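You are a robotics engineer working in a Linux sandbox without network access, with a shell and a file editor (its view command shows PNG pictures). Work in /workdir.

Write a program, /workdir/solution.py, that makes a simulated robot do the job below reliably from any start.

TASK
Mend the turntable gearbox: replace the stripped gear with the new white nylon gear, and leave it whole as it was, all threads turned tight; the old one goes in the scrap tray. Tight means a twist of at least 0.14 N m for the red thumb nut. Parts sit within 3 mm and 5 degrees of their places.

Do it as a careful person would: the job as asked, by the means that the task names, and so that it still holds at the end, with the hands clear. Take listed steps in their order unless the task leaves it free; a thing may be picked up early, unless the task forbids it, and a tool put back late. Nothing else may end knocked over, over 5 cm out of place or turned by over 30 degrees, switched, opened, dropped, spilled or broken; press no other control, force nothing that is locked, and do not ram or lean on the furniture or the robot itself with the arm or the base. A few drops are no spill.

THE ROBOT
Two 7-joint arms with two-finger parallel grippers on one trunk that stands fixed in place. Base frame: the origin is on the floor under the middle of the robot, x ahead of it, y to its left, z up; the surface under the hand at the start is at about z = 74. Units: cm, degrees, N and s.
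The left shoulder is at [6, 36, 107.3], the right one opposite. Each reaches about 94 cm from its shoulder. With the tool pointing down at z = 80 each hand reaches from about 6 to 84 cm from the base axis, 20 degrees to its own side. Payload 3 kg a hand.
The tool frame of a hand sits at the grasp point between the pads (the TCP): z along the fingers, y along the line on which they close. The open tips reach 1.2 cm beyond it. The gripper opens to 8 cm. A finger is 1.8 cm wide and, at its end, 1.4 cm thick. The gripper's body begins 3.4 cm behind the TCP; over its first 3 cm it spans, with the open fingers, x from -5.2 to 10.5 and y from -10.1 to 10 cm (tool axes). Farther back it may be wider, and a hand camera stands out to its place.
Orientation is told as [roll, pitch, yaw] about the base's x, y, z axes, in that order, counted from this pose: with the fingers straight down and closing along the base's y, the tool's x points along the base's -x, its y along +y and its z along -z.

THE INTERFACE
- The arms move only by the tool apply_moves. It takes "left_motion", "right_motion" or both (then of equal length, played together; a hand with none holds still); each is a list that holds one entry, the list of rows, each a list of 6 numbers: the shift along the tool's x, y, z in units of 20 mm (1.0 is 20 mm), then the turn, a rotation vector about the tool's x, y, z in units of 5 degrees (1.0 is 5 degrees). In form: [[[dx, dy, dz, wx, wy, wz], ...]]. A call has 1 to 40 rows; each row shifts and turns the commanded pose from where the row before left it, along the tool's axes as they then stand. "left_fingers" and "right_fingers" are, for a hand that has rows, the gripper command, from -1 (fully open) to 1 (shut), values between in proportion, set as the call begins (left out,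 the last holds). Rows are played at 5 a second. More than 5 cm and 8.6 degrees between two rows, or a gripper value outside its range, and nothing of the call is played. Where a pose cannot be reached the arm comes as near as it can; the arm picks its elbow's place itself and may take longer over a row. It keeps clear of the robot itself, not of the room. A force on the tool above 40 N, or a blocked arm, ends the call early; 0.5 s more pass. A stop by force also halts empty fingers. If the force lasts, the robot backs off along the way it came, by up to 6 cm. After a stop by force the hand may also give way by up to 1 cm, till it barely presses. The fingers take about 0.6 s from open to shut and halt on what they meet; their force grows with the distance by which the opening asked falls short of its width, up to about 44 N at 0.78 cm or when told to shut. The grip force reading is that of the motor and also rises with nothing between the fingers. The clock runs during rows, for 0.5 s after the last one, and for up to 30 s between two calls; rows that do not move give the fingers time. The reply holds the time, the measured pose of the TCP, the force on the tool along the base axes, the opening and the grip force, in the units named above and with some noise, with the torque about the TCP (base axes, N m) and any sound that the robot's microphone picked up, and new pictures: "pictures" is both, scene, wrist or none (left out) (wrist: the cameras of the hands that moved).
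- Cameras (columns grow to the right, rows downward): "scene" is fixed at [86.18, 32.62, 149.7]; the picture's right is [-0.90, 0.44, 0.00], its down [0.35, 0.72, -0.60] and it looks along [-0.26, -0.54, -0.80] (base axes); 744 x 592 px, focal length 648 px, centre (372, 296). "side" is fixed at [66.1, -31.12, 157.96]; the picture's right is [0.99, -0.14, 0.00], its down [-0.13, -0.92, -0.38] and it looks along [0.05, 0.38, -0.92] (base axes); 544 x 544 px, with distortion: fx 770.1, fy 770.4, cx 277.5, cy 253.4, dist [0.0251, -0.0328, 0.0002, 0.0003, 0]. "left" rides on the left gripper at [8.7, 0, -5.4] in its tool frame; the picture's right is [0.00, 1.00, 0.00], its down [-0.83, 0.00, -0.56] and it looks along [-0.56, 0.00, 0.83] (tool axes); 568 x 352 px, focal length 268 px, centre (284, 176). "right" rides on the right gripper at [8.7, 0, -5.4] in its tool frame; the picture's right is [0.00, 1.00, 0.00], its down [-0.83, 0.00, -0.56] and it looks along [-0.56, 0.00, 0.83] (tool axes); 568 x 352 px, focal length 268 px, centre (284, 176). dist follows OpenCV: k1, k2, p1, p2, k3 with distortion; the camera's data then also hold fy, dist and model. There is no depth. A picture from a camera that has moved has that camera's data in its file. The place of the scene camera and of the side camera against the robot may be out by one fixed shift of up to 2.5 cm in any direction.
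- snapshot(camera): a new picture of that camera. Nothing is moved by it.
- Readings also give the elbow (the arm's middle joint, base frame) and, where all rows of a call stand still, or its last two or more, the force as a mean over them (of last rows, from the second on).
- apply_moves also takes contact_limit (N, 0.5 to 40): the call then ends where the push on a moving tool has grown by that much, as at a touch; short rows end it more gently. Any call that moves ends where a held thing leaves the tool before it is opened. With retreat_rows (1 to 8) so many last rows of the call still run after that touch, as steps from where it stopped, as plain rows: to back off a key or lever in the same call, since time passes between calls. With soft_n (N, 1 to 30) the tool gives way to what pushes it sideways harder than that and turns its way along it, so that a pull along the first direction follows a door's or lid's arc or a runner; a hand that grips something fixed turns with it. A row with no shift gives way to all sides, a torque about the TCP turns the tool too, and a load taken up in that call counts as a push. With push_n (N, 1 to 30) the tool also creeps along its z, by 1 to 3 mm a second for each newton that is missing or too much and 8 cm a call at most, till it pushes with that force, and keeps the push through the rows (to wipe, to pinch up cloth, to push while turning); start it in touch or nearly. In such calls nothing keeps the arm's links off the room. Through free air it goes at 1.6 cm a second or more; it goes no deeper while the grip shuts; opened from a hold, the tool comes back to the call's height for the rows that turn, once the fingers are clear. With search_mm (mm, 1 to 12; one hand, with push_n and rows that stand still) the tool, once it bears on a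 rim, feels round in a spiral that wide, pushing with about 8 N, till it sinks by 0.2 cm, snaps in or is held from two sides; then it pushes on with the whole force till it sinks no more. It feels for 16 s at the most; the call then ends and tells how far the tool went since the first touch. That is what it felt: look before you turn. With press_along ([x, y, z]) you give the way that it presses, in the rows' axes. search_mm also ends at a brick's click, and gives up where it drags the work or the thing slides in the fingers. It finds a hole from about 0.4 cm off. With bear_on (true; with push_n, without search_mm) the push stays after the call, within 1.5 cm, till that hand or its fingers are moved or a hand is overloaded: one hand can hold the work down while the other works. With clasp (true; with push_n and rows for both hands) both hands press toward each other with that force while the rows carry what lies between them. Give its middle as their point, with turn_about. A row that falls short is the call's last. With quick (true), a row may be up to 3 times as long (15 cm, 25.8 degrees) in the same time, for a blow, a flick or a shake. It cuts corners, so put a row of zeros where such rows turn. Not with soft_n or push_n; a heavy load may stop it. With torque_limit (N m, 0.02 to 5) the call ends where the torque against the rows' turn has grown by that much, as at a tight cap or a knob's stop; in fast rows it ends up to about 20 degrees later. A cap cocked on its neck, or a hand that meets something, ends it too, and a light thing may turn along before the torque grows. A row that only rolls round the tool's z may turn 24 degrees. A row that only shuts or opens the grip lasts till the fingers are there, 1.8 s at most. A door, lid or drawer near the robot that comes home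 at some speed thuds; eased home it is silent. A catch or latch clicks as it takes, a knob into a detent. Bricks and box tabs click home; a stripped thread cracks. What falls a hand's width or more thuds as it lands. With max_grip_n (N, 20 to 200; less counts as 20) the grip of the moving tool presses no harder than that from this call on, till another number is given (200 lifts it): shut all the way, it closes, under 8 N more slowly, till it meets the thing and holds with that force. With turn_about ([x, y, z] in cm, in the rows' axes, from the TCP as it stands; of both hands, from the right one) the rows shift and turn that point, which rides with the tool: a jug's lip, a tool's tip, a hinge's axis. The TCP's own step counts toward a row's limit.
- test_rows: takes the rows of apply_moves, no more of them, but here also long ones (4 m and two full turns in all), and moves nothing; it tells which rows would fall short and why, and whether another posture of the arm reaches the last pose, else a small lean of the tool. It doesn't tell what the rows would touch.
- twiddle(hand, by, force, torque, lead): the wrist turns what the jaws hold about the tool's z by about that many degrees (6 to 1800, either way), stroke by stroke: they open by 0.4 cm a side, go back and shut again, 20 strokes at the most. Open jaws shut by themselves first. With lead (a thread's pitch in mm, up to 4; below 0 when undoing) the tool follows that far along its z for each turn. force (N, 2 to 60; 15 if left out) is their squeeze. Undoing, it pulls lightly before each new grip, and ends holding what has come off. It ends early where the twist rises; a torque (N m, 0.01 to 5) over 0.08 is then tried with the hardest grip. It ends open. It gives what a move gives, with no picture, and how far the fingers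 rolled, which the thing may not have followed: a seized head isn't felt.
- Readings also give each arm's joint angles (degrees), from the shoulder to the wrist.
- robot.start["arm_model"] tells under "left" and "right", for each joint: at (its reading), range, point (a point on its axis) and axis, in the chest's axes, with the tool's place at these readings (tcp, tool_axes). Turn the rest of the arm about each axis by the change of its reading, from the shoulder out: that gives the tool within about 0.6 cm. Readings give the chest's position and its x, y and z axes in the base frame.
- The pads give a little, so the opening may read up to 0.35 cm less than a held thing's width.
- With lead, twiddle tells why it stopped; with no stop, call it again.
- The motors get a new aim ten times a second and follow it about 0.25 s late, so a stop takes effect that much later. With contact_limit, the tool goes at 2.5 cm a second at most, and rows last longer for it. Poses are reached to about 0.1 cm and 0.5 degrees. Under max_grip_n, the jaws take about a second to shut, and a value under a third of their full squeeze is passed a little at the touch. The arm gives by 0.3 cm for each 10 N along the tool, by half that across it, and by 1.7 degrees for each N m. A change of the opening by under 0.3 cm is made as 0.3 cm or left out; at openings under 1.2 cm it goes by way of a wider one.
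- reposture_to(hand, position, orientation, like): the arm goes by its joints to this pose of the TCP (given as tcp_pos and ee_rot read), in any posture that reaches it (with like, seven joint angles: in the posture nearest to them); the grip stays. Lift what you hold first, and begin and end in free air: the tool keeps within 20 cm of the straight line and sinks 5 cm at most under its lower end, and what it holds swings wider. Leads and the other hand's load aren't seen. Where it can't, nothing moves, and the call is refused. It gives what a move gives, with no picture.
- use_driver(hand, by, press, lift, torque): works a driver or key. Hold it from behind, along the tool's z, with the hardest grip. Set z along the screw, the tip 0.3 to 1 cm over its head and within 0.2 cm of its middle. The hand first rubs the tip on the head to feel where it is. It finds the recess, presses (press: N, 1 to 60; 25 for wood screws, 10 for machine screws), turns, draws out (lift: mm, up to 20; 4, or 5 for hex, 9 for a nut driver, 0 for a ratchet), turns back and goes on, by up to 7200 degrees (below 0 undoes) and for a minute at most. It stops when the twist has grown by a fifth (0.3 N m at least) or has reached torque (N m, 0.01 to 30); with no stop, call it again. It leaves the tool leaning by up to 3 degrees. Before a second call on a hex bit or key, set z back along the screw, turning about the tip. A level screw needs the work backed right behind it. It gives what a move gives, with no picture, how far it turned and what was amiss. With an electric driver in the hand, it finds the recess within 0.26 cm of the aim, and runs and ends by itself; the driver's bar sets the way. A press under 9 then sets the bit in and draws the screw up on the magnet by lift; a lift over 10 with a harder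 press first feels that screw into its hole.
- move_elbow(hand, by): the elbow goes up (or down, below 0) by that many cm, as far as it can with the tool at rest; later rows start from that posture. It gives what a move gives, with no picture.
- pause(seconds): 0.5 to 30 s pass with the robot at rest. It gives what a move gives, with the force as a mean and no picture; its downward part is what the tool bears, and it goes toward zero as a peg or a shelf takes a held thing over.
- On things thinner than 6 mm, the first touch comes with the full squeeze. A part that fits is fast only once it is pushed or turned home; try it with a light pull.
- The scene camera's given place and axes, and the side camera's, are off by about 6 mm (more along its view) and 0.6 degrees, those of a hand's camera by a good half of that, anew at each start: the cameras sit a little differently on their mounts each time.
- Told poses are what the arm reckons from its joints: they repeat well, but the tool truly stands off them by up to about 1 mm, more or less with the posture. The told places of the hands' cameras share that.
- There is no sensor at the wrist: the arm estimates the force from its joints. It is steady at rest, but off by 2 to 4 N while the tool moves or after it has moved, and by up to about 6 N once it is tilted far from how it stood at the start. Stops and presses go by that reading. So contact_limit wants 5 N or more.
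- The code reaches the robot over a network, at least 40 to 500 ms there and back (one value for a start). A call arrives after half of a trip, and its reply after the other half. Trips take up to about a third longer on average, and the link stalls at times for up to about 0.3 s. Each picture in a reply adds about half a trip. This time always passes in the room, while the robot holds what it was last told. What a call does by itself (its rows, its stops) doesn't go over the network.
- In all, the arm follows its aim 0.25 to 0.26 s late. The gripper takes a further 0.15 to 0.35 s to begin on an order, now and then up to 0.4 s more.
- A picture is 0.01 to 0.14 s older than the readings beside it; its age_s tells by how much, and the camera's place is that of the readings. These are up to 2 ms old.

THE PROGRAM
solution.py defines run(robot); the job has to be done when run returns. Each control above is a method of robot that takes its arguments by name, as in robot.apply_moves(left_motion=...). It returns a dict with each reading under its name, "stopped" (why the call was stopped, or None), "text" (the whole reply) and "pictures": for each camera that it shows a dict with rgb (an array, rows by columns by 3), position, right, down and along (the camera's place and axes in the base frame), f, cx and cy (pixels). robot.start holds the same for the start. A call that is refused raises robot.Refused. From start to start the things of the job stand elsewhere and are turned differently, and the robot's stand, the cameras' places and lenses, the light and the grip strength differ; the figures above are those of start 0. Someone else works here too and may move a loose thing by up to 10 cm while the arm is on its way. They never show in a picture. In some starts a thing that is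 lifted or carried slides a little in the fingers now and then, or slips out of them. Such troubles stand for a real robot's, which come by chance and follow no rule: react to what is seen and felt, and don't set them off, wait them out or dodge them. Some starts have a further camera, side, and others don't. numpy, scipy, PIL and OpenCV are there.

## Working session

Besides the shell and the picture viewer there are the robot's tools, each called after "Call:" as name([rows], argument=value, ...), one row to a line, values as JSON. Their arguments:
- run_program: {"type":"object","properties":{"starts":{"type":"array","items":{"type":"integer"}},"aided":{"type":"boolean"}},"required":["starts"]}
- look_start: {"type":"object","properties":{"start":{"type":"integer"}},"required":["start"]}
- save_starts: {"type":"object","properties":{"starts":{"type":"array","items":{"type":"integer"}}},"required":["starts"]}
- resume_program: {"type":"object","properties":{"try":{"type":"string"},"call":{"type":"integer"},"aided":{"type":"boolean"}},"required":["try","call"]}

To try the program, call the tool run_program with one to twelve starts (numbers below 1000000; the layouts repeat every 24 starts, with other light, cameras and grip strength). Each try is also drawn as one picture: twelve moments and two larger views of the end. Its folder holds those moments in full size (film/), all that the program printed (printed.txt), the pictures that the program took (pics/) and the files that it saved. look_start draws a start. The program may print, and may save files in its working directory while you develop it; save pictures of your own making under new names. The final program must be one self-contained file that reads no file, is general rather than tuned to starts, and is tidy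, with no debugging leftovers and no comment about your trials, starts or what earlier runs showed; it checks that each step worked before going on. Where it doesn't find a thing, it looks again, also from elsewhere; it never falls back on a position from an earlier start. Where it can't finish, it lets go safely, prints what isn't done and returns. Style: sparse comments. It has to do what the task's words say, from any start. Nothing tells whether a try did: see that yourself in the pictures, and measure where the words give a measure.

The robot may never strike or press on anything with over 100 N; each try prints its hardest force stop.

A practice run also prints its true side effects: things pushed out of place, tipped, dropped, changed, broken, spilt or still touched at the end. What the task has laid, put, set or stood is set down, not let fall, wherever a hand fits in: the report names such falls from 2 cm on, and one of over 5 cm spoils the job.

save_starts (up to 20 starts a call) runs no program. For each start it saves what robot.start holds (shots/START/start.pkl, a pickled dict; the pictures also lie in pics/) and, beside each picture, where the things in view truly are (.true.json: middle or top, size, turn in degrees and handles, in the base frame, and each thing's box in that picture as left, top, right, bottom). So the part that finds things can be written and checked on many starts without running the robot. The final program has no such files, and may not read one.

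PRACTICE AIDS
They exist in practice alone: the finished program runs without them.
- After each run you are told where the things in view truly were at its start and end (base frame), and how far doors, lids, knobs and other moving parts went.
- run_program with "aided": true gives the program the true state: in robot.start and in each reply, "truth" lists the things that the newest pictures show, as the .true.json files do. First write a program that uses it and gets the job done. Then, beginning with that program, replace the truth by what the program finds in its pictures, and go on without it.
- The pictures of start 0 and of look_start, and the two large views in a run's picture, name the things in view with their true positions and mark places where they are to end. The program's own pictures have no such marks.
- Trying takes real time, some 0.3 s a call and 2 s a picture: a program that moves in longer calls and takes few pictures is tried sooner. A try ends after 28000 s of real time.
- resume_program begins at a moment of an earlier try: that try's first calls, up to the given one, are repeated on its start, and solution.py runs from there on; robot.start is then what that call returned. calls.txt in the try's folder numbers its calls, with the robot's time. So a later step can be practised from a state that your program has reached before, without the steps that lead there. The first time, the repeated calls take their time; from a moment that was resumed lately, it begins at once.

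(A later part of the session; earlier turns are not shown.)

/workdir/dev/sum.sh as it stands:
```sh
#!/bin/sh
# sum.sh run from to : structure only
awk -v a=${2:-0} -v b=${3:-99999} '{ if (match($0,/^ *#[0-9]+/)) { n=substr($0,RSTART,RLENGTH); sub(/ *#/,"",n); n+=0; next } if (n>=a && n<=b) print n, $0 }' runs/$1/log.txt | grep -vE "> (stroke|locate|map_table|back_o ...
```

```bash
cd /workdir; cat src/c_job.py
```

```text
# ---------------------------------------------------------------- the job

LEAD = 0.1
THREAD = 2160
TIGHT = 0.2


class Job:
    def __init__(self, robot):
        self.left, self.right = self.hands = [Hand(robot, name) for name in ('left', 'right')]
        self.case = self.home = self.tray = self.table = None
        self.views = []
        self.mounted = {OLD_GEAR, COVER, *NUTS}
        self.loose, self.leads = {}, {}
        self.tried = []
        self.undone = dict.fromkeys(NUTS, 0.0)

    def nearest(self, xy):
        return min(self.hands, key=lambda hand: hand.distance(xy))

    def holder(self, part):
        return next((hand for hand in self.hands if hand.holding is part), None)

    def lift(self, part):
        """How high a nut stands on its thread."""
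        return float(np.clip(self.undone.get(part, 0), 0, THREAD)) * LEAD / 360

    def place(self, part):
        """Where a part sits on the gearbox."""
        xyz = placed(part.seat, self.case)
        return pose_at(xyz, xyz[2] + self.lift(part), self.case[3])

    def case_shapes(self):
        return BODY + [shape._replace(points=shape.points + nut.seat + [0, 0, self.lift(nut)])
                       for nut in NUTS if nut in self.mounted for shape in NUT]

    def obstacles(self, without=None, case=True):
        poses = {part: self.place(part) for part in self.mounted if case} | self.loose
        solids = [placed(solid, pose) for part, pose in poses.items() if part is not without for solid in part.solids]
        solids += [placed(solid, self.tray) for solid in TRAY_BLOCKS]
        solids += [placed(solid, self.case) for solid in GEARBOX_BLOCKS if case]
        return Obstacles(self.table, solids)

    def park(self, hand, beyond=0.0):
        """Take a hand clear of work at this y; a load stays over free table."""
        y = hand.side * max(34, hand.side * beyond + 26)
        if hand.side * (y - hand.aim[1]) < 0.5 and (hand.holding or hand.aim[0] < 49):
            return
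        pose = pose_at((48, y), TABLE + 24, -20 * hand.side)
        if hand.holding:
            spots = np.array([[[x, y + dy] for dy in (-8, 0, 8)] for x in range(52, 72)])
            room = np.minimum(value_at(self.obstacles().room, spots), value_at(self.table.inland, spots))
            pose = pose_at(spots[np.argmax(room.sum(axis=1)), 1], CLEAR, -90 * hand.side)
        hand.travel(pose)

    def use(self, hand, place=(0, 0)):
        self.park(self.right if hand is self.left else self.left, place[1])
        return hand

    # ------------------------------------------------------------ looking

    def survey(self, wider=False):
        spots = [(58, 32), (72, 22), (58, 18), (58, 4)] + [(72, 6), (48, 12), (72, 40)] * wider
        views = []
        for hand in self.hands:
            if wider or hand.holding is not COVER:
                self.put_aside(hand)
                self.use(hand)
                for x, y in spots:
                    hand.travel(pose_at((x, y * hand.side), TABLE + 26), within=12)
                    views.append(hand.look())
        self.views = views
        self.map_table()

    def note_case(self, pose):
        self.case = pose if self.case is None else pose_at(pose, yaw=wrap(pose[3], self.case[3], 180))

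    def map_table(self):
        case, tray = find_case(self.views, self.case_shapes()), find_tray(self.views)
        if case is None or tray is None:
            raise Trouble('the %s is not in sight' % ('gearbox' if case is None else 'scrap tray'))
        self.note_case(case)
        self.tray = tray
        known = [placed(solid, self.case) for solid in (plate(19, 8.6, 3.8, 1), plate(19, 6.2, 8.2, 1), block((-7.3, -2.7), (2, 8), DECK))]
        known += [placed(plate(13, 10.5, 3.2, 1), tray)]
        self.table = Table(self.views, known)
        for part in PARTS:
            if part not in self.mounted and not self.holder(part):
                search = self.search(part, self.views)
                self.leads[part] = search.leads()
                known += [placed(plate(*part.size + [2, 2, 1], 1), pose) for pose in self.leads[part] if search.score(pose) > search.sure]
        self.table = Table(self.views, known)

    def search(self, part, views):
        """A search for a part that leaves out the known things of its colour."""
        others = [placed(MOTOR, self.case)]
        if part is OLD_GEAR:
            others = [placed(cylinder(1.6, DECK, DECK + DISC_Z, x=BRASS), self.case)]
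        if part in NUTS:
            poses = {nut: self.place(nut) for nut in NUTS if nut in self.mounted} | self.loose
            others = [placed(cylinder(1.3, -0.2, 1.7), poses[nut]) for nut in NUTS if nut is not part and nut in poses]
            others += [placed(plate(11.6, 9.1, 3.0, 0.8), self.tray)]
        return Search(views, part, self.table, others)

    def examine(self, part, lead):
        """Look at a place from four sides, and at any better place that this shows. Returns how the part lies there."""
        found = None
        for _ in range(3):
            hand = min(self.hands, key=lambda h: h.distance(lead) + 40 * bool(h.holding) + 40 * (h.distance(lead) > REACH + 2))
            self.put_aside(hand)
            self.use(hand, lead)
            middle, views = hand.mid_yaw(lead), []
            for turn in np.array([120, 40, -40, -120]) * (1 if hand.aim[3] > middle else -1):
                pose = pose_at(lead, CLEAR + 1, middle + turn)
                hand.travel(pose_at(hand.within_reach(along(pose, -4)), *pose[2:4]), within=12, opening=8.0)
                views.append(hand.look())
            search = self.search(part, views)
            rated = [(pose, search.score(pose)) for pose in map(search.attitude, search.leads([lead]))]
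            found, best = best_of(rated, search.sure), best_of(rated, 0.4)
            if best is None or gap(best, lead) < 3:
                break
            lead = best
        return cover_facing(views, found) if part is COVER and found is not None and stands(found) else found

    def find(self, part):
        """See how a loose part lies: near its last place, or else wherever a survey hints at it."""
        leads = [self.loose[part]] if part in self.loose else []
        for wider in (False, True, None):
            for lead in leads:
                found = self.examine(part, lead)
                if found is not None:
                    return self.note(part, found)
            if wider is not None:
                self.survey(wider)
                leads = self.leads[part]
        raise Trouble('the %s is not to be found' % part.name)

    def note(self, part, place):
        self.loose[part] = place
        if part not in NUTS and np.abs(place - self.place(part))[:3].max() < 0.35 and turned(*place[3:])[2, 2] > 0.995:
            self.mounted.add(part)
            del self.loose[part]
            raise Trouble('the %s has dropped onto its seat' % part.name)
        return place

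    def calibrate(self):
        """Learn how each camera sits on its hand, from pictures taken while the hand turns over the gearbox."""
        seen = []
        for hand in self.hands:
            xy = self.use(hand, self.case).within_reach(self.case, 76.5)
            views = []
            for turn in (105, 35, -35, -105):
                hand.travel(pose_at(xy, CLEAR + 0.5, hand.mid_yaw(xy) + turn * hand.side))
                views.append(hand.look())
            guess = find_case(views, BODY)
            for pose in [self.case] + [guess] * (guess is not None):
                hand.eye.mount = np.zeros(6)
                pose, score = fit(views, self.case_shapes(), pose, FLAT, (24, 24, 16, 16, 12, 8, 8, 4, 4, 2, 2), True)
                if score > 0.65:
                    self.note_case(pose)
                    break
            else:
                hand.eye.mount = np.zeros(6)
                raise Trouble('the gearbox does not match in the %s camera' % hand.name)
            seen += views
        return seen

    def locate(self, hand):
        """Measure the gearbox's pose from straight above it. Returns the pictures."""
        for _ in range(4):
            xy, views = self.use(hand, self.case).within_reach(self.case), []
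            yaw = hand.yaw_along(xy, self.case[3])
            for turn in (wrap(yaw + 90, hand.mid_yaw(xy), 180), yaw):
                hand.travel(pose_at(xy, CLEAR + 0.5, turn))
                views.append(hand.look())
            pose = best_of([fit(views, self.case_shapes(), self.case, FLAT, reaches)
                            for reaches in ((4, 4, 2, 2), (16, 12, 8, 4, 2, 2))], 0.55)
            if pose is None:
                self.survey()
                continue
            moved, self.case = gap(pose, self.case), pose
            if moved < 0.6:
                return views
        raise Trouble('the gearbox cannot be located')

    def locate_tray(self, hand):
        self.put_aside(hand)
        for _ in range(4):
            xy = self.use(hand, self.tray).within_reach(self.tray)
            hand.travel(pose_at(xy, CLEAR + 4, hand.bearing(xy)))
            tray = find_tray([hand.look()])
            if tray is None:
                self.survey()
                continue
            moved, self.tray = gap(tray, self.tray), tray
            if moved < 1.0:
                return
        raise Trouble('the scrap tray cannot be located')

    # ------------------------------------------------------------ loose parts

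    def approach(self, hand, part, exact=False):
        """The cost of the best grip on a loose part (crowding, lean, the tilt that would be left), and its pose."""
        place, obstacles = self.loose[part], self.obstacles(part)
        grip, axis, floor = part.grip(place), turned(*place[3:])[:, 2], part.lowest(place)
        yaws = place[3] + np.array([0, 180]) if part is COVER else heading(axis) + np.arange(0, 360, 7.5)
        holds = itertools.product((-6, -3, 0, 3, 6), (0, 1)) if part is COVER and not exact else [(0, 0)]
        options = [(np.inf, None)]
        for (x, rise), yaw, pitch in itertools.product(holds, wrap(yaws, hand.mid_yaw(place)), [0] if exact else PITCHES):
            centre = placed([x, 0, grip.height], place)
            if hand.can_stand(centre, yaw, pitch):
                pose = np.array([*centre[:2], max(centre[2] + rise - 0.3, floor + grip.tips + tip_depth(pitch)), yaw, pitch, 0])
                ahead, across, up = axis @ turned(yaw)
                tilt = np.degrees(np.arctan2(ahead, up))
                cost = obstacles.crowding(centre[None], *pose[2:5], grip.opening)[0]
                cost += (8 + 8 * rise) * abs(across) + 0.04 * righting(pitch, tilt)[1] + (part is COVER) * max(abs(tilt - pitch) - 10, 0)
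                cost += 0.015 * abs(pitch) + 0.002 * abs(yaw - hand.bearing(centre)) + 0.1 * abs(x) + 0.4 * rise
                cost += sum(np.exp(-np.abs(wrap(pose - old)[3:]).sum() / 30) for old in self.tried if gap(old, pose) < 1)
                options.append((cost, pose))
        return min(options, key=lambda option: option[0])

    def pick(self, hand, part, exact=False):
        """Take a loose part; exactly means from straight above, with the part upright in the fingers."""
        place, pose = self.loose[part], self.approach(hand, part, exact)[1]
        if pose is None:
            raise Trouble('the %s is out of reach' % part.name)
        self.tried.append(pose.copy())
        self.use(hand, pose).travel(raised(pose, CLEAR), opening=part.grip(place).opening)
        if exact:
            found = self.measure(hand.look(), part)
            pose[:2] += found[:2] - place[:2]
            place = found
            hand.move(raised(pose, CLEAR))
        hand.lower(pose[2] + 2.2)
        if hand.look().share('wood', placed(0.5 * part.points + 0.5 * part.middle, place)) > 0.5:
            raise Trouble('the %s has been moved' % part.name)
        hand.take(part, place, pose, exact)
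        del self.loose[part]
        if part in NUTS and place[2] > TABLE + COVER_Z and hand.is_anchored():
            self.mounted.add(part)
            raise Trouble('the %s is on its thread' % part.name)
        hand.shift(1.5, step=0.5)

    def measure(self, view, part):
        """The pose of a part that stands under the hand."""
        search = self.search(part, [view])
        place = search.refine(self.loose[part], (0, 1), steps=STEPS[2:])
        if search.score(place) < search.sure or gap(place, self.loose[part]) > 0.5:
            raise Trouble('the %s is not where it was' % part.name)
        if part is NEW_GEAR:
            place, contrast = find_bore(view, place, 0.3)
            if contrast < 0.2:
                raise Trouble('the new gear shows no bore')
            place[3] = tooth_angle(view, place)
        return place

    def set_down(self, hand, spots, costs, floor=TABLE):
        """Stand what a hand holds on the best of some spots, as upright as it can be, and let go."""
        part, obstacles = hand.holding, self.obstacles()
        pitch = hand.aim[4]
        ahead, _, up = turned(0, pitch) @ hand.axes[:, 2]
        tilt = np.degrees(np.arctan2(ahead, up))
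        options = []
        for lean, yaw in itertools.product({righting(pitch, tilt)[0], 0}, range(-180, 180, 15)):
            load = (part.points @ hand.axes.T + hand.offset) @ turned(yaw, lean).T
            z = floor + max(-load[:, 2].min(), tip_depth(lean))
            left = abs(wrap(tilt + lean - pitch)) * (part is not OLD_GEAR)
            cost = costs + obstacles.crowding(spots, z + 0.2, yaw, lean, hand.opening)
            cost += 0.1 * left + 0.003 * np.abs(wrap(yaw - hand.aim[3]))
            # Leave room to take it again, which for a part that tips over means at a full lean.
            middle = load[:, :2].mean(axis=0)
            for again in [PITCHES[0], PITCHES[-1]] if left > 30 else [0] * (part is COVER):
                cost += obstacles.crowding(spots + middle, TABLE + 1.6, yaw, again, hand.opening)
                cost += 3 * ~hand.can_stand(spots + middle, yaw, again)
            xy = spots[:, None] + np.vstack([middle + k * (load[::8, :2] - middle) for k in (0.1, 0.4, 0.7, 1)])
            room = np.minimum(value_at(obstacles.room, xy), value_at(self.table.inland, xy)).min(axis=1)
            cost += 2 * np.maximum(3 - room, 0) + 20 * (room < 1) + 1e3 * ~hand.can_stand(spots, yaw, lean)
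            spot = spots[np.argmin(cost)]
            options.append((cost.min(), np.array([*spot, z, wrap(yaw, hand.mid_yaw(spot)), lean, 0])))
        pose = min(options, key=lambda option: option[0])[1]
        self.use(hand, pose).travel(raised(pose, CLEAR))
        hand.lower(pose[2] + 1.6, 3.0)
        if hand.touch(floor, 15 if part is COVER else 6) < floor + 0.3:
            raise Trouble('the %s found nothing to stand on' % part.name)
        self.loose[part] = pose_at(placed(hand.offset, pose), floor, pose[3] + hand.twist() * (part is COVER))
        hand.release()
        hand.shift(2.5, step=0.8)

    def put_aside(self, hand, receiver=None):
< truncated lines 292-302 >
... 10)[:, None] * (spots - near)[:, None]
        costs = 0.1 * np.linalg.norm(spots - near, axis=1) + 0.3 * np.maximum(11 - inland, 0)
        costs += 2 * (np.linalg.norm(ways - self.tray[:2], axis=2).min(axis=1) < 7)
        costs += 2 * np.min([obstacles.crowding(spots, TABLE + 1.4, yaw, 0, 5.0)
                             for yaw in receiver.mid_yaw(near) + np.arange(-105, 106, 15)], axis=0)
        self.set_down(hand, spots, costs)

    def bring(self, part, *hands, exact=True):
        """Move a part and set it upright till one of these hands can take it. Returns that hand."""
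        for _ in range(8):
            if holder := self.holder(part):
                self.put_aside(holder, holder if holder in hands else hands[0])
            place = self.find(part)
            costs = {hand: self.approach(hand, part)[0] + 2 * bool(hand.holding) for hand in self.hands}
            porter = min(costs, key=costs.get)
            for hand in sorted(hands, key=costs.get):
                if (stands(place) or not exact) and self.approach(hand, part, exact)[0] < costs[porter] + 2:
                    return hand
            self.put_aside(porter)
            self.pick(porter, part)
        raise Trouble('the %s cannot be set ready' % part.name)

    def fetch(self, part, *hands):
        """Take a loose part afresh, with the gearbox's pose newly measured. Returns the hand that has it."""
        hand = self.bring(part, *hands)
        self.put_aside(hand)
        self.locate(hand)
        self.pick(hand, part, exact=True)
        return hand

    def lift_off(self, hand, part, height, rise):
        """Take a part straight up from its seat."""
        self.put_aside(hand)
        self.locate(hand)
        place = self.place(part)
        pose = pose_at(place, place[2] + height, hand.yaw_along(place, place[3]))
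        hand.travel(raised(pose, CLEAR), opening=part.grip(place).opening)
        hand.take(part, place, pose)
        self.mounted.remove(part)
        hand.shift(rise, step=0.3)

    def seat(self, hand, period, depth):
        """Lower a held part over its pins, which stand this deep in it, feeling for them if it lands on top."""
        part, place = hand.holding, self.place(hand.holding)
        yaw = wrap(place[3] - hand.twist(), hand.yaw_along(place, place[3]) if period < 360 else hand.mid_yaw(place), period)
        pose = hand.placing(place, yaw)
        self.use(hand, pose).travel(raised(pose, CLEAR))
        hand.lower(pose[2] + depth + 1.4)
        hand.settle(raised(pose, pose[2] + depth + 1.1))
        if hand.touch(pose[2] - 0.6) > pose[2] + 0.25:
            hand.play([hand.aim.copy()] * 3, push_n=8, search_mm=5)
            hand.touch(pose[2] - 0.6)
        if hand.pose[2] > pose[2] + 0.25:
            # It may have slid in the fingers: feel how high it stands beside its pins.
            low = hand.pose.copy()
            hand.shift(depth + 0.6, step=0.3)
            hand.move(raised(pose_at(along(low, 0, 0.8), yaw=yaw), hand.aim[2]))
            top = hand.touch(low[2])
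            hand.shift(0.6)
            hand.settle(raised(low, hand.aim[2]))
            if top < low[2] + depth - 0.35 or hand.touch(low[2] - 0.3) > top - depth + 0.35:
                raise Trouble('the %s does not go home' % part.name)
        if hand.pose[2] < pose[2] - 0.5:
            raise Trouble('the %s does not meet its seat' % part.name)
        self.mounted.add(part)
        hand.release()
        hand.shift(2.5, step=0.5)

    # ------------------------------------------------------------ the gearbox's place

    def prepare(self):
        self.survey(self.table is not None)
        views = self.calibrate()
        self.case = case = facing(views + self.views, self.case)
        self.map_table()
        self.case = case
        if self.leads[NEW_GEAR]:
            self.loose[NEW_GEAR] = self.leads[NEW_GEAR][0]
        self.find(NEW_GEAR)
        self.locate(self.nearest(case))
        self.home = self.case.copy()

    def workable(self, pose, reach):
        studs = [along(pose, x) for x in (-STUD, STUD)]
        return all(hand.distance(pose) < reach for hand in self.hands) and all(self.nearest(xy).distance(xy) < reach for xy in studs)

    def work_place(self):
        """The nearest place to which the gearbox can slide so that both hands can work on it."""
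        field = self.obstacles(case=False).room
        plan = [[x, y, 0] for x in np.linspace(-8.5, 8.5, 9) for y in (-3.4, 0, 3.4)] + [[-6.5, 7, 0], [-3.5, 7, 0]]
        plan = placed(plan, self.case)
        room = min(2.0, value_at(field, plan).min() - 0.3)
        options = []
        for shift in itertools.product(np.arange(-18, 18.1, 0.5), repeat=2):
            shift = np.array([*shift, 0])
            if self.workable(self.case + [*shift, 0, 0, 0], REACH - 1):
                way = plan + np.linspace(0, 1, 12)[:, None, None] * shift
                squeeze = np.maximum(room - value_at(field, way), 0).max()
                overhang = (value_at(self.table.inland, plan + shift) < 1).sum()
                if overhang <= 6:
                    options.append((np.linalg.norm(shift) + 10 * squeeze + overhang, shift))
        if not options:
            raise Trouble('there is no room for the gearbox within reach')
        return self.case + [*min(options, key=lambda option: option[0])[1], 0, 0, 0]

    def slide_case(self, goal):
        """Ease the gearbox over the table by its cover, which the nuts hold."""
        hand = min(self.hands, key=lambda h: max(h.distance(self.case), h.distance(goal)))
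        self.locate(hand)
        x = min(np.arange(-4, 4.1, 0.25), key=lambda x: abs(x + 0.5) + 10 * max(
            0, max(hand.distance(along(p, x)) for p in (self.case, goal)) - REACH - 0.7))
        yaw, z = hand.yaw_along(self.case, self.case[3]), TABLE + COVER_Z + 0.3
        hand.travel(pose_at(along(self.case, x), CLEAR, yaw), opening=EDGES.opening)
        hand.lower(z + 0.3)
        hand.settle(raised(hand.aim, z), 0.04)
        hand.grip(COVER, self.place(COVER), 200)
        try:
            hand.shift(0.6, step=0.2)
            hand.move(pose_at(along(goal, x), z + 0.6, yaw + wrap(goal[3] - self.case[3])), step=0.6, turn=2.0, ease=True)
            self.case = goal.copy()
        finally:
            hand.to_height(z, step=0.2)
            hand.release()
        self.locate(hand)

    def draw_near(self):
        for slides in range(4):
            if self.workable(self.case, REACH):
                return slides and self.calibrate()
            self.slide_case(self.work_place())
        raise Trouble('the gearbox stays out of reach')

    def put_back(self):
        for _ in range(3):
            if gap(self.case, self.home) < 0.2 and abs(wrap(self.case[3] - self.home[3])) < 1.5:
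                return
            self.slide_case(self.home)
        if gap(self.case, self.home) > 1:
            raise Trouble('the gearbox is not back in its place')

    # ------------------------------------------------------------ nuts

    def nut_pose(self, hand, nut, turn):
        place = self.place(nut)
        return pose_at(place, place[2] + 1.55, hand.mid_yaw(place) + turn)

    def over_nut(self, hand, nut, turn):
        self.put_aside(hand)
        self.locate(hand)
        pose = self.nut_pose(hand, nut, turn)
        hand.travel(raised(pose, CLEAR), opening=HEAD.opening)
        hand.lower(pose[2] + 0.3)
        hand.settle(pose, 0.05)

    def stroke(self, hand, nut, sense, stiff=False):
        """Wind the wrist back, take a fresh grip on a nut and turn it: sense 1 undoes."""
        hand.release()
        hand.move(self.nut_pose(hand, nut, -sense * SWING))
        hand.grip(nut, self.place(nut), 40 if stiff else 25)
        self.undone[nut] += sense * 2 * SWING
        if stiff:
            hand.shift(0, sense * 45, turn=5.0)
        hand.shift(sense * LEAD * 2 * SWING / 360, sense * (2 * SWING - 45 * stiff))

    def take_nut_off(self, nut):
        hand = self.nearest(self.place(nut))
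        if nut in self.mounted:
            self.over_nut(hand, nut, -SWING)
            for count in range(14):
                self.stroke(hand, nut, 1, stiff=not count)
                if self.undone[nut] >= THREAD - 2 * SWING and not hand.is_anchored():
                    break
            else:
                raise Trouble('the %s does not come off' % nut.name)
            self.mounted.remove(nut)
        self.bring(nut, hand)

    def start_nut(self, hand, nut):
        """Set a held nut on its stud and turn it till a pull shows that the thread has caught."""
        self.undone[nut] = THREAD
        pose = self.nut_pose(hand, nut, SWING)
        hand.travel(raised(pose, CLEAR))
        hand.lower(pose[2] + 1.5)
        hand.settle(raised(pose, pose[2] + 1.2))
        if hand.touch(pose[2] - 0.55) > pose[2] - 0.4:
            hand.shift(-0.1)
            hand.shift(-LEAD * 2 * SWING / 360, -2 * SWING, turn=10.0)
            if hand.is_anchored():
                self.undone[nut] -= 2 * SWING
                return self.mounted.add(nut)
        raise Trouble('the %s does not catch its thread' % nut.name)

    def tighten(self, hand, nut):
        """Run a nut down till the wrist has felt the twist twice, then nip it up as far as the pads hold."""
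        while self.undone[nut] > 3 * SWING:
            self.stroke(hand, nut, -1)
        self.undone[nut], stops = 0.0, 0
        for calls in itertools.count():
            hand.release()
            hand.settle(self.nut_pose(hand, nut, 0) + [0, 0, 0.1, 0, 0, 0], 0.05)
            if stops == 2 or calls == 5:
                break
            stops += hand.twiddle(by=720, force=40, torque=TIGHT, lead=10 * LEAD)
        if not stops:
            raise Trouble('the %s does not get tight' % nut.name)
        hand.grip(nut, self.place(nut))
        hand.shift(0, -20, turn=2.0)
        hand.release()
        hand.shift(2.0, step=0.5)

    def put_nut_on(self, nut):
        hand = self.nearest(self.place(nut))
        if nut in self.mounted:
            self.over_nut(hand, nut, SWING)
        else:
            self.fetch(nut, hand)
            self.start_nut(hand, nut)
        self.tighten(hand, nut)
        views = self.locate(hand)
        pose, score = fit(views, NUT, self.place(nut), [0.2, 0.2, 1, 0, 0, 0], (12, 8, 4, 2, 2))
        if score < 0.4 or pose[2] > TABLE + NUT_Z + 0.25:
            self.undone[nut] = THREAD
            self.take_nut_off(nut)
            raise Trouble('the %s is not down on the cover' % nut.name)

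    # ------------------------------------------------------------ cover and gears

    def take_cover_off(self):
        if COVER in self.mounted:
            self.lift_off(self.left, COVER, 0.0, 2.0)
            self.park(self.left, self.case[1])
        elif self.left.holding is not COVER:
            self.bring(COVER, *self.hands)

    def in_tray(self, place):
        x, y, z = (placed(OLD_GEAR.middle, place) - self.tray[:3]) @ turned(self.tray[3])
        return abs(x) < 4.6 and abs(y) < 3.4 and z < 2.5

    def scrap_old_gear(self):
        hand = self.right
        if hand.holding is not OLD_GEAR:
            self.locate_tray(hand)
            if OLD_GEAR in self.mounted:
                self.lift_off(hand, OLD_GEAR, 2.2, 3.2)
            elif self.in_tray(self.find(OLD_GEAR)) and self.approach(hand, OLD_GEAR)[0] > 8:
                return
            else:
                self.bring(OLD_GEAR, hand, exact=False)
                self.pick(hand, OLD_GEAR)
        shifts = np.array(list(itertools.product(np.arange(-3, 3.1, 0.5), np.arange(-1.5, 1.6, 0.5), [0])))
        self.set_down(hand, placed(shifts, self.tray)[:, :2], 0.5 * np.linalg.norm(shifts, axis=1), TABLE + TRAY_FLOOR)
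        if not self.in_tray(self.find(OLD_GEAR)):
            raise Trouble('the stripped gear is not in the tray')

    def fit_new_gear(self):
        if NEW_GEAR not in self.mounted:
            hand = self.fetch(NEW_GEAR, self.right)
            self.seat(hand, 360 / TEETH, 2.4)
            views, place = self.locate(hand), self.place(NEW_GEAR)
            if min(view.share('white', placed(cylinder(1.25, DISC_Z), place)) for view in views) < 0.6:
                raise Lost('the new gear is not on its axle', NEW_GEAR, place)

    def put_cover_on(self):
        if COVER in self.mounted:
            return
        hand = self.holder(COVER)
        if hand:
            self.locate(hand)
        else:
            hand = self.fetch(COVER, *self.hands)
        try:
            self.seat(hand, 360, 1.3)
        except Trouble:
            self.put_aside(hand)
            raise

    # ------------------------------------------------------------ the whole

    def back_off(self):
        """Let go of what is fast on the gearbox, and lift the hands."""
        for hand in self.hands:
            with suppress(Trouble):
                if hand.holding in self.mounted | {None}:
                    hand.release()
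                if hand.aim[2] < CLEAR - 0.2:
                    hand.to_height(CLEAR, step=0.8)

    def finish(self):
        self.back_off()
        for hand in self.hands:
            with suppress(Trouble):
                self.put_aside(hand)
            with suppress(Trouble):
                if hand.holding:
                    hand.touch(TABLE + 1)
                    hand.release()
                self.park(hand)

    def steps(self):
        yield 'find the parts', self.prepare
        yield 'bring the gearbox within reach', self.draw_near
        for nut in NUTS:
            yield 'take the %s off' % nut.name, partial(self.take_nut_off, nut)
        yield 'fetch the new gear', partial(self.bring, NEW_GEAR, self.right)
        yield 'take the cover off', self.take_cover_off
        yield 'put the stripped gear in the tray', self.scrap_old_gear
        yield 'fit the new gear', self.fit_new_gear
        yield 'put the cover on', self.put_cover_on
        for nut in NUTS:
            yield 'put the %s on tight' % nut.name, partial(self.put_nut_on, nut)
        yield 'put the gearbox back in its place', self.put_back

    def attempt(self, step):
        """Try a step a few times. Returns what stood in its way, if anything."""
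        for _ in range(6):
            try:
                step()
                return None
            except Trouble as trouble:
                reason = str(trouble)
                if isinstance(trouble, Lost) and not (trouble.part is COVER and self.mounted & {*NUTS}):
                    self.mounted.discard(trouble.part)
                    self.loose[trouble.part] = trouble.place
                self.back_off()
        return reason


def run(robot):
    job = Job(robot)
    steps = list(job.steps())
    for number, (_, step) in enumerate(steps):
        reason = job.attempt(step)
        if reason:
            print('Stopped because %s. Not done: %s.' % (reason, ', '.join(name for name, _ in steps[number:])))
            break
    job.finish()
```

```bash
cd /workdir; dev/sum.sh 043_start55 327 560 160 | grep -v '^[0-9]* score' | head -130; sed -n 288,304p src/c_job.py
```

```text
327 < examine [ 62.38 8.78 74.3 -84.17 -0.74 0.74] centre [62.37 8.79 75.3 ]
327 approach left False 0.24 [62.36 8.8 76.47 20.84 0. 0. ]
327 approach right False 0.16 [62.36 8.8 76.47 35.84 0. 0. ]
327 > pick right new gear
327 approach right False 0.16 [62.36 8.8 76.47 35.84 0. 0. ]
338 > set_down right arr arr
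347 > find new gear
347 > examine new gear [62.36 7.27 74. 15. 0. 0. ]
361 < examine [62.42 7.35 74.3 38.81 0. 0. ] centre [62.42 7.35 75.3 ]
361 approach left False 0.10 [62.42 7.35 76.5 22.5 0. 0. ]
361 approach right False 0.03 [62.42 7.35 76.5 22.5 0. 0. ]
361 > pick right new gear
361 approach right False 0.03 [62.42 7.35 76.5 22.5 0. 0. ]
372 > set_down right arr arr
381 > find new gear
381 > examine new gear [62.43 7.36 74. 15. 0. 0. ]
395 < examine [62.41 7.36 74.3 15. 0. 0. ] centre [62.41 7.36 75.3 ]
395 approach left False 0.43 [ 62.41 7.36 76.7 -120. 16. 0. ]
395 approach right False 0.29 [62.41 7.36 76.56 75. 4. 0. ]
395 > pick right new gear
395 approach right False 0.29 [62.41 7.36 76.56 75. 4. 0. ]
406 > set_down right arr arr
417 > find new gear
417 > examine new gear [62.41 7.37 74. 75. 0. 0. ]
432 < examine [ 62.22 7.28 74.28 177.87 2.98 2.98] centre [62.17 7.33 75.28]
432 approach left False 0.86 [ 62.15 7.35 76.61 -84.67 24. 0. ]
432 approach right False 1.12 [ 62.15 7.35 76.61 -2.17 -24. 0. ]
432 > pick left new gear
432 approach left False 0.86 [ 62.15 7.35 76.61 -84.67 24. 0. ]
444 > set_down left arr arr
455 > find new gear
455 > examine new gear [ 62.21 7.41 74. -90. 0. 0. ]
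469 < examine [ 62.03 7.28 74.3 186.03 0.74 -0.74] centre [62.01 7.27 75.3 ]
469 approach left False 0.63 [ 62.01 7.26 76.67 -128.97 16. 0. ]
469 approach right False 0.77 [ 62.01 7.26 76.67 201.03 16. 0. ]
469 > pick left new gear
469 approach left False 0.63 [ 62.01 7.26 76.67 -128.97 16. 0. ]
482 > set_down left arr arr
493 > find new gear
493 > examine new gear [ 62. 7.25 74. -120. 0. 0. ]
507 < examine [ 62.01 7.38 74.3 198.06 1.49 2.98] centre [61.97 7.42 75.3 ]
507 approach left False 0.99 [ 61.95 7.43 76.63 -0.4 -20. 0. ]
507 approach right False 1.01 [ 61.95 7.43 76.63 -0.4 -20. 0. ]
507 > pick left new gear
507 approach left False 0.99 [ 61.95 7.43 76.63 -0.4 -20. 0. ]
518 > set_down left arr arr
529 > find new gear
529 > examine new gear [61.95 7.37 74. 15. 0. 0. ]
543 < examine [ 62.02 7.54 74.3 120.35 0. -2.23] centre [61.98 7.52 75.3 ]
543 approach left False 1.00 [ 61.97 7.51 76.66 -164.65 20. 0. ]
543 approach right False 0.92 [61.97 7.51 76.66 37.85 20. 0. ]
543 > pick right new gear
543 approach right False 0.92 [61.97 7.51 76.66 37.85 20. 0. ]
557 TROUBLE bring the new gear cannot be set ready
558 > bring new gear right
558 > set_down right arr arr
        hand.release()
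        hand.shift(2.5, step=0.8)

    def put_aside(self, hand, receiver=None):
        """Stand whatever a hand holds on free table nearby, where it or another hand can take it again."""
        if not hand.holding:
            return
        obstacles, receiver, near = self.obstacles(), receiver or hand, hand.aim[:2]
        spots = near + np.array(list(itertools.product(np.arange(-36, 36.1, 1.5), repeat=2)))
        inland = value_at(self.table.inland, spots)
        keep = (value_at(obstacles.room, spots) > 3) & (inland > 3) & (np.abs(receiver.distance(spots) - 62) < REACH - 64)
        spots, inland = spots[keep], inland[keep]
        if not len(spots):
            raise Trouble('there is no free place on the table')
        ways = near + np.linspace(0, 1, 10)[:, None] * (spots - near)[:, None]
        costs = 0.1 * np.linalg.norm(spots - near, axis=1) + 0.3 * np.maximum(11 - inland, 0)
        costs += 2 * (np.linalg.norm(ways - self.tray[:2], axis=2).min(axis=1) < 7)
```

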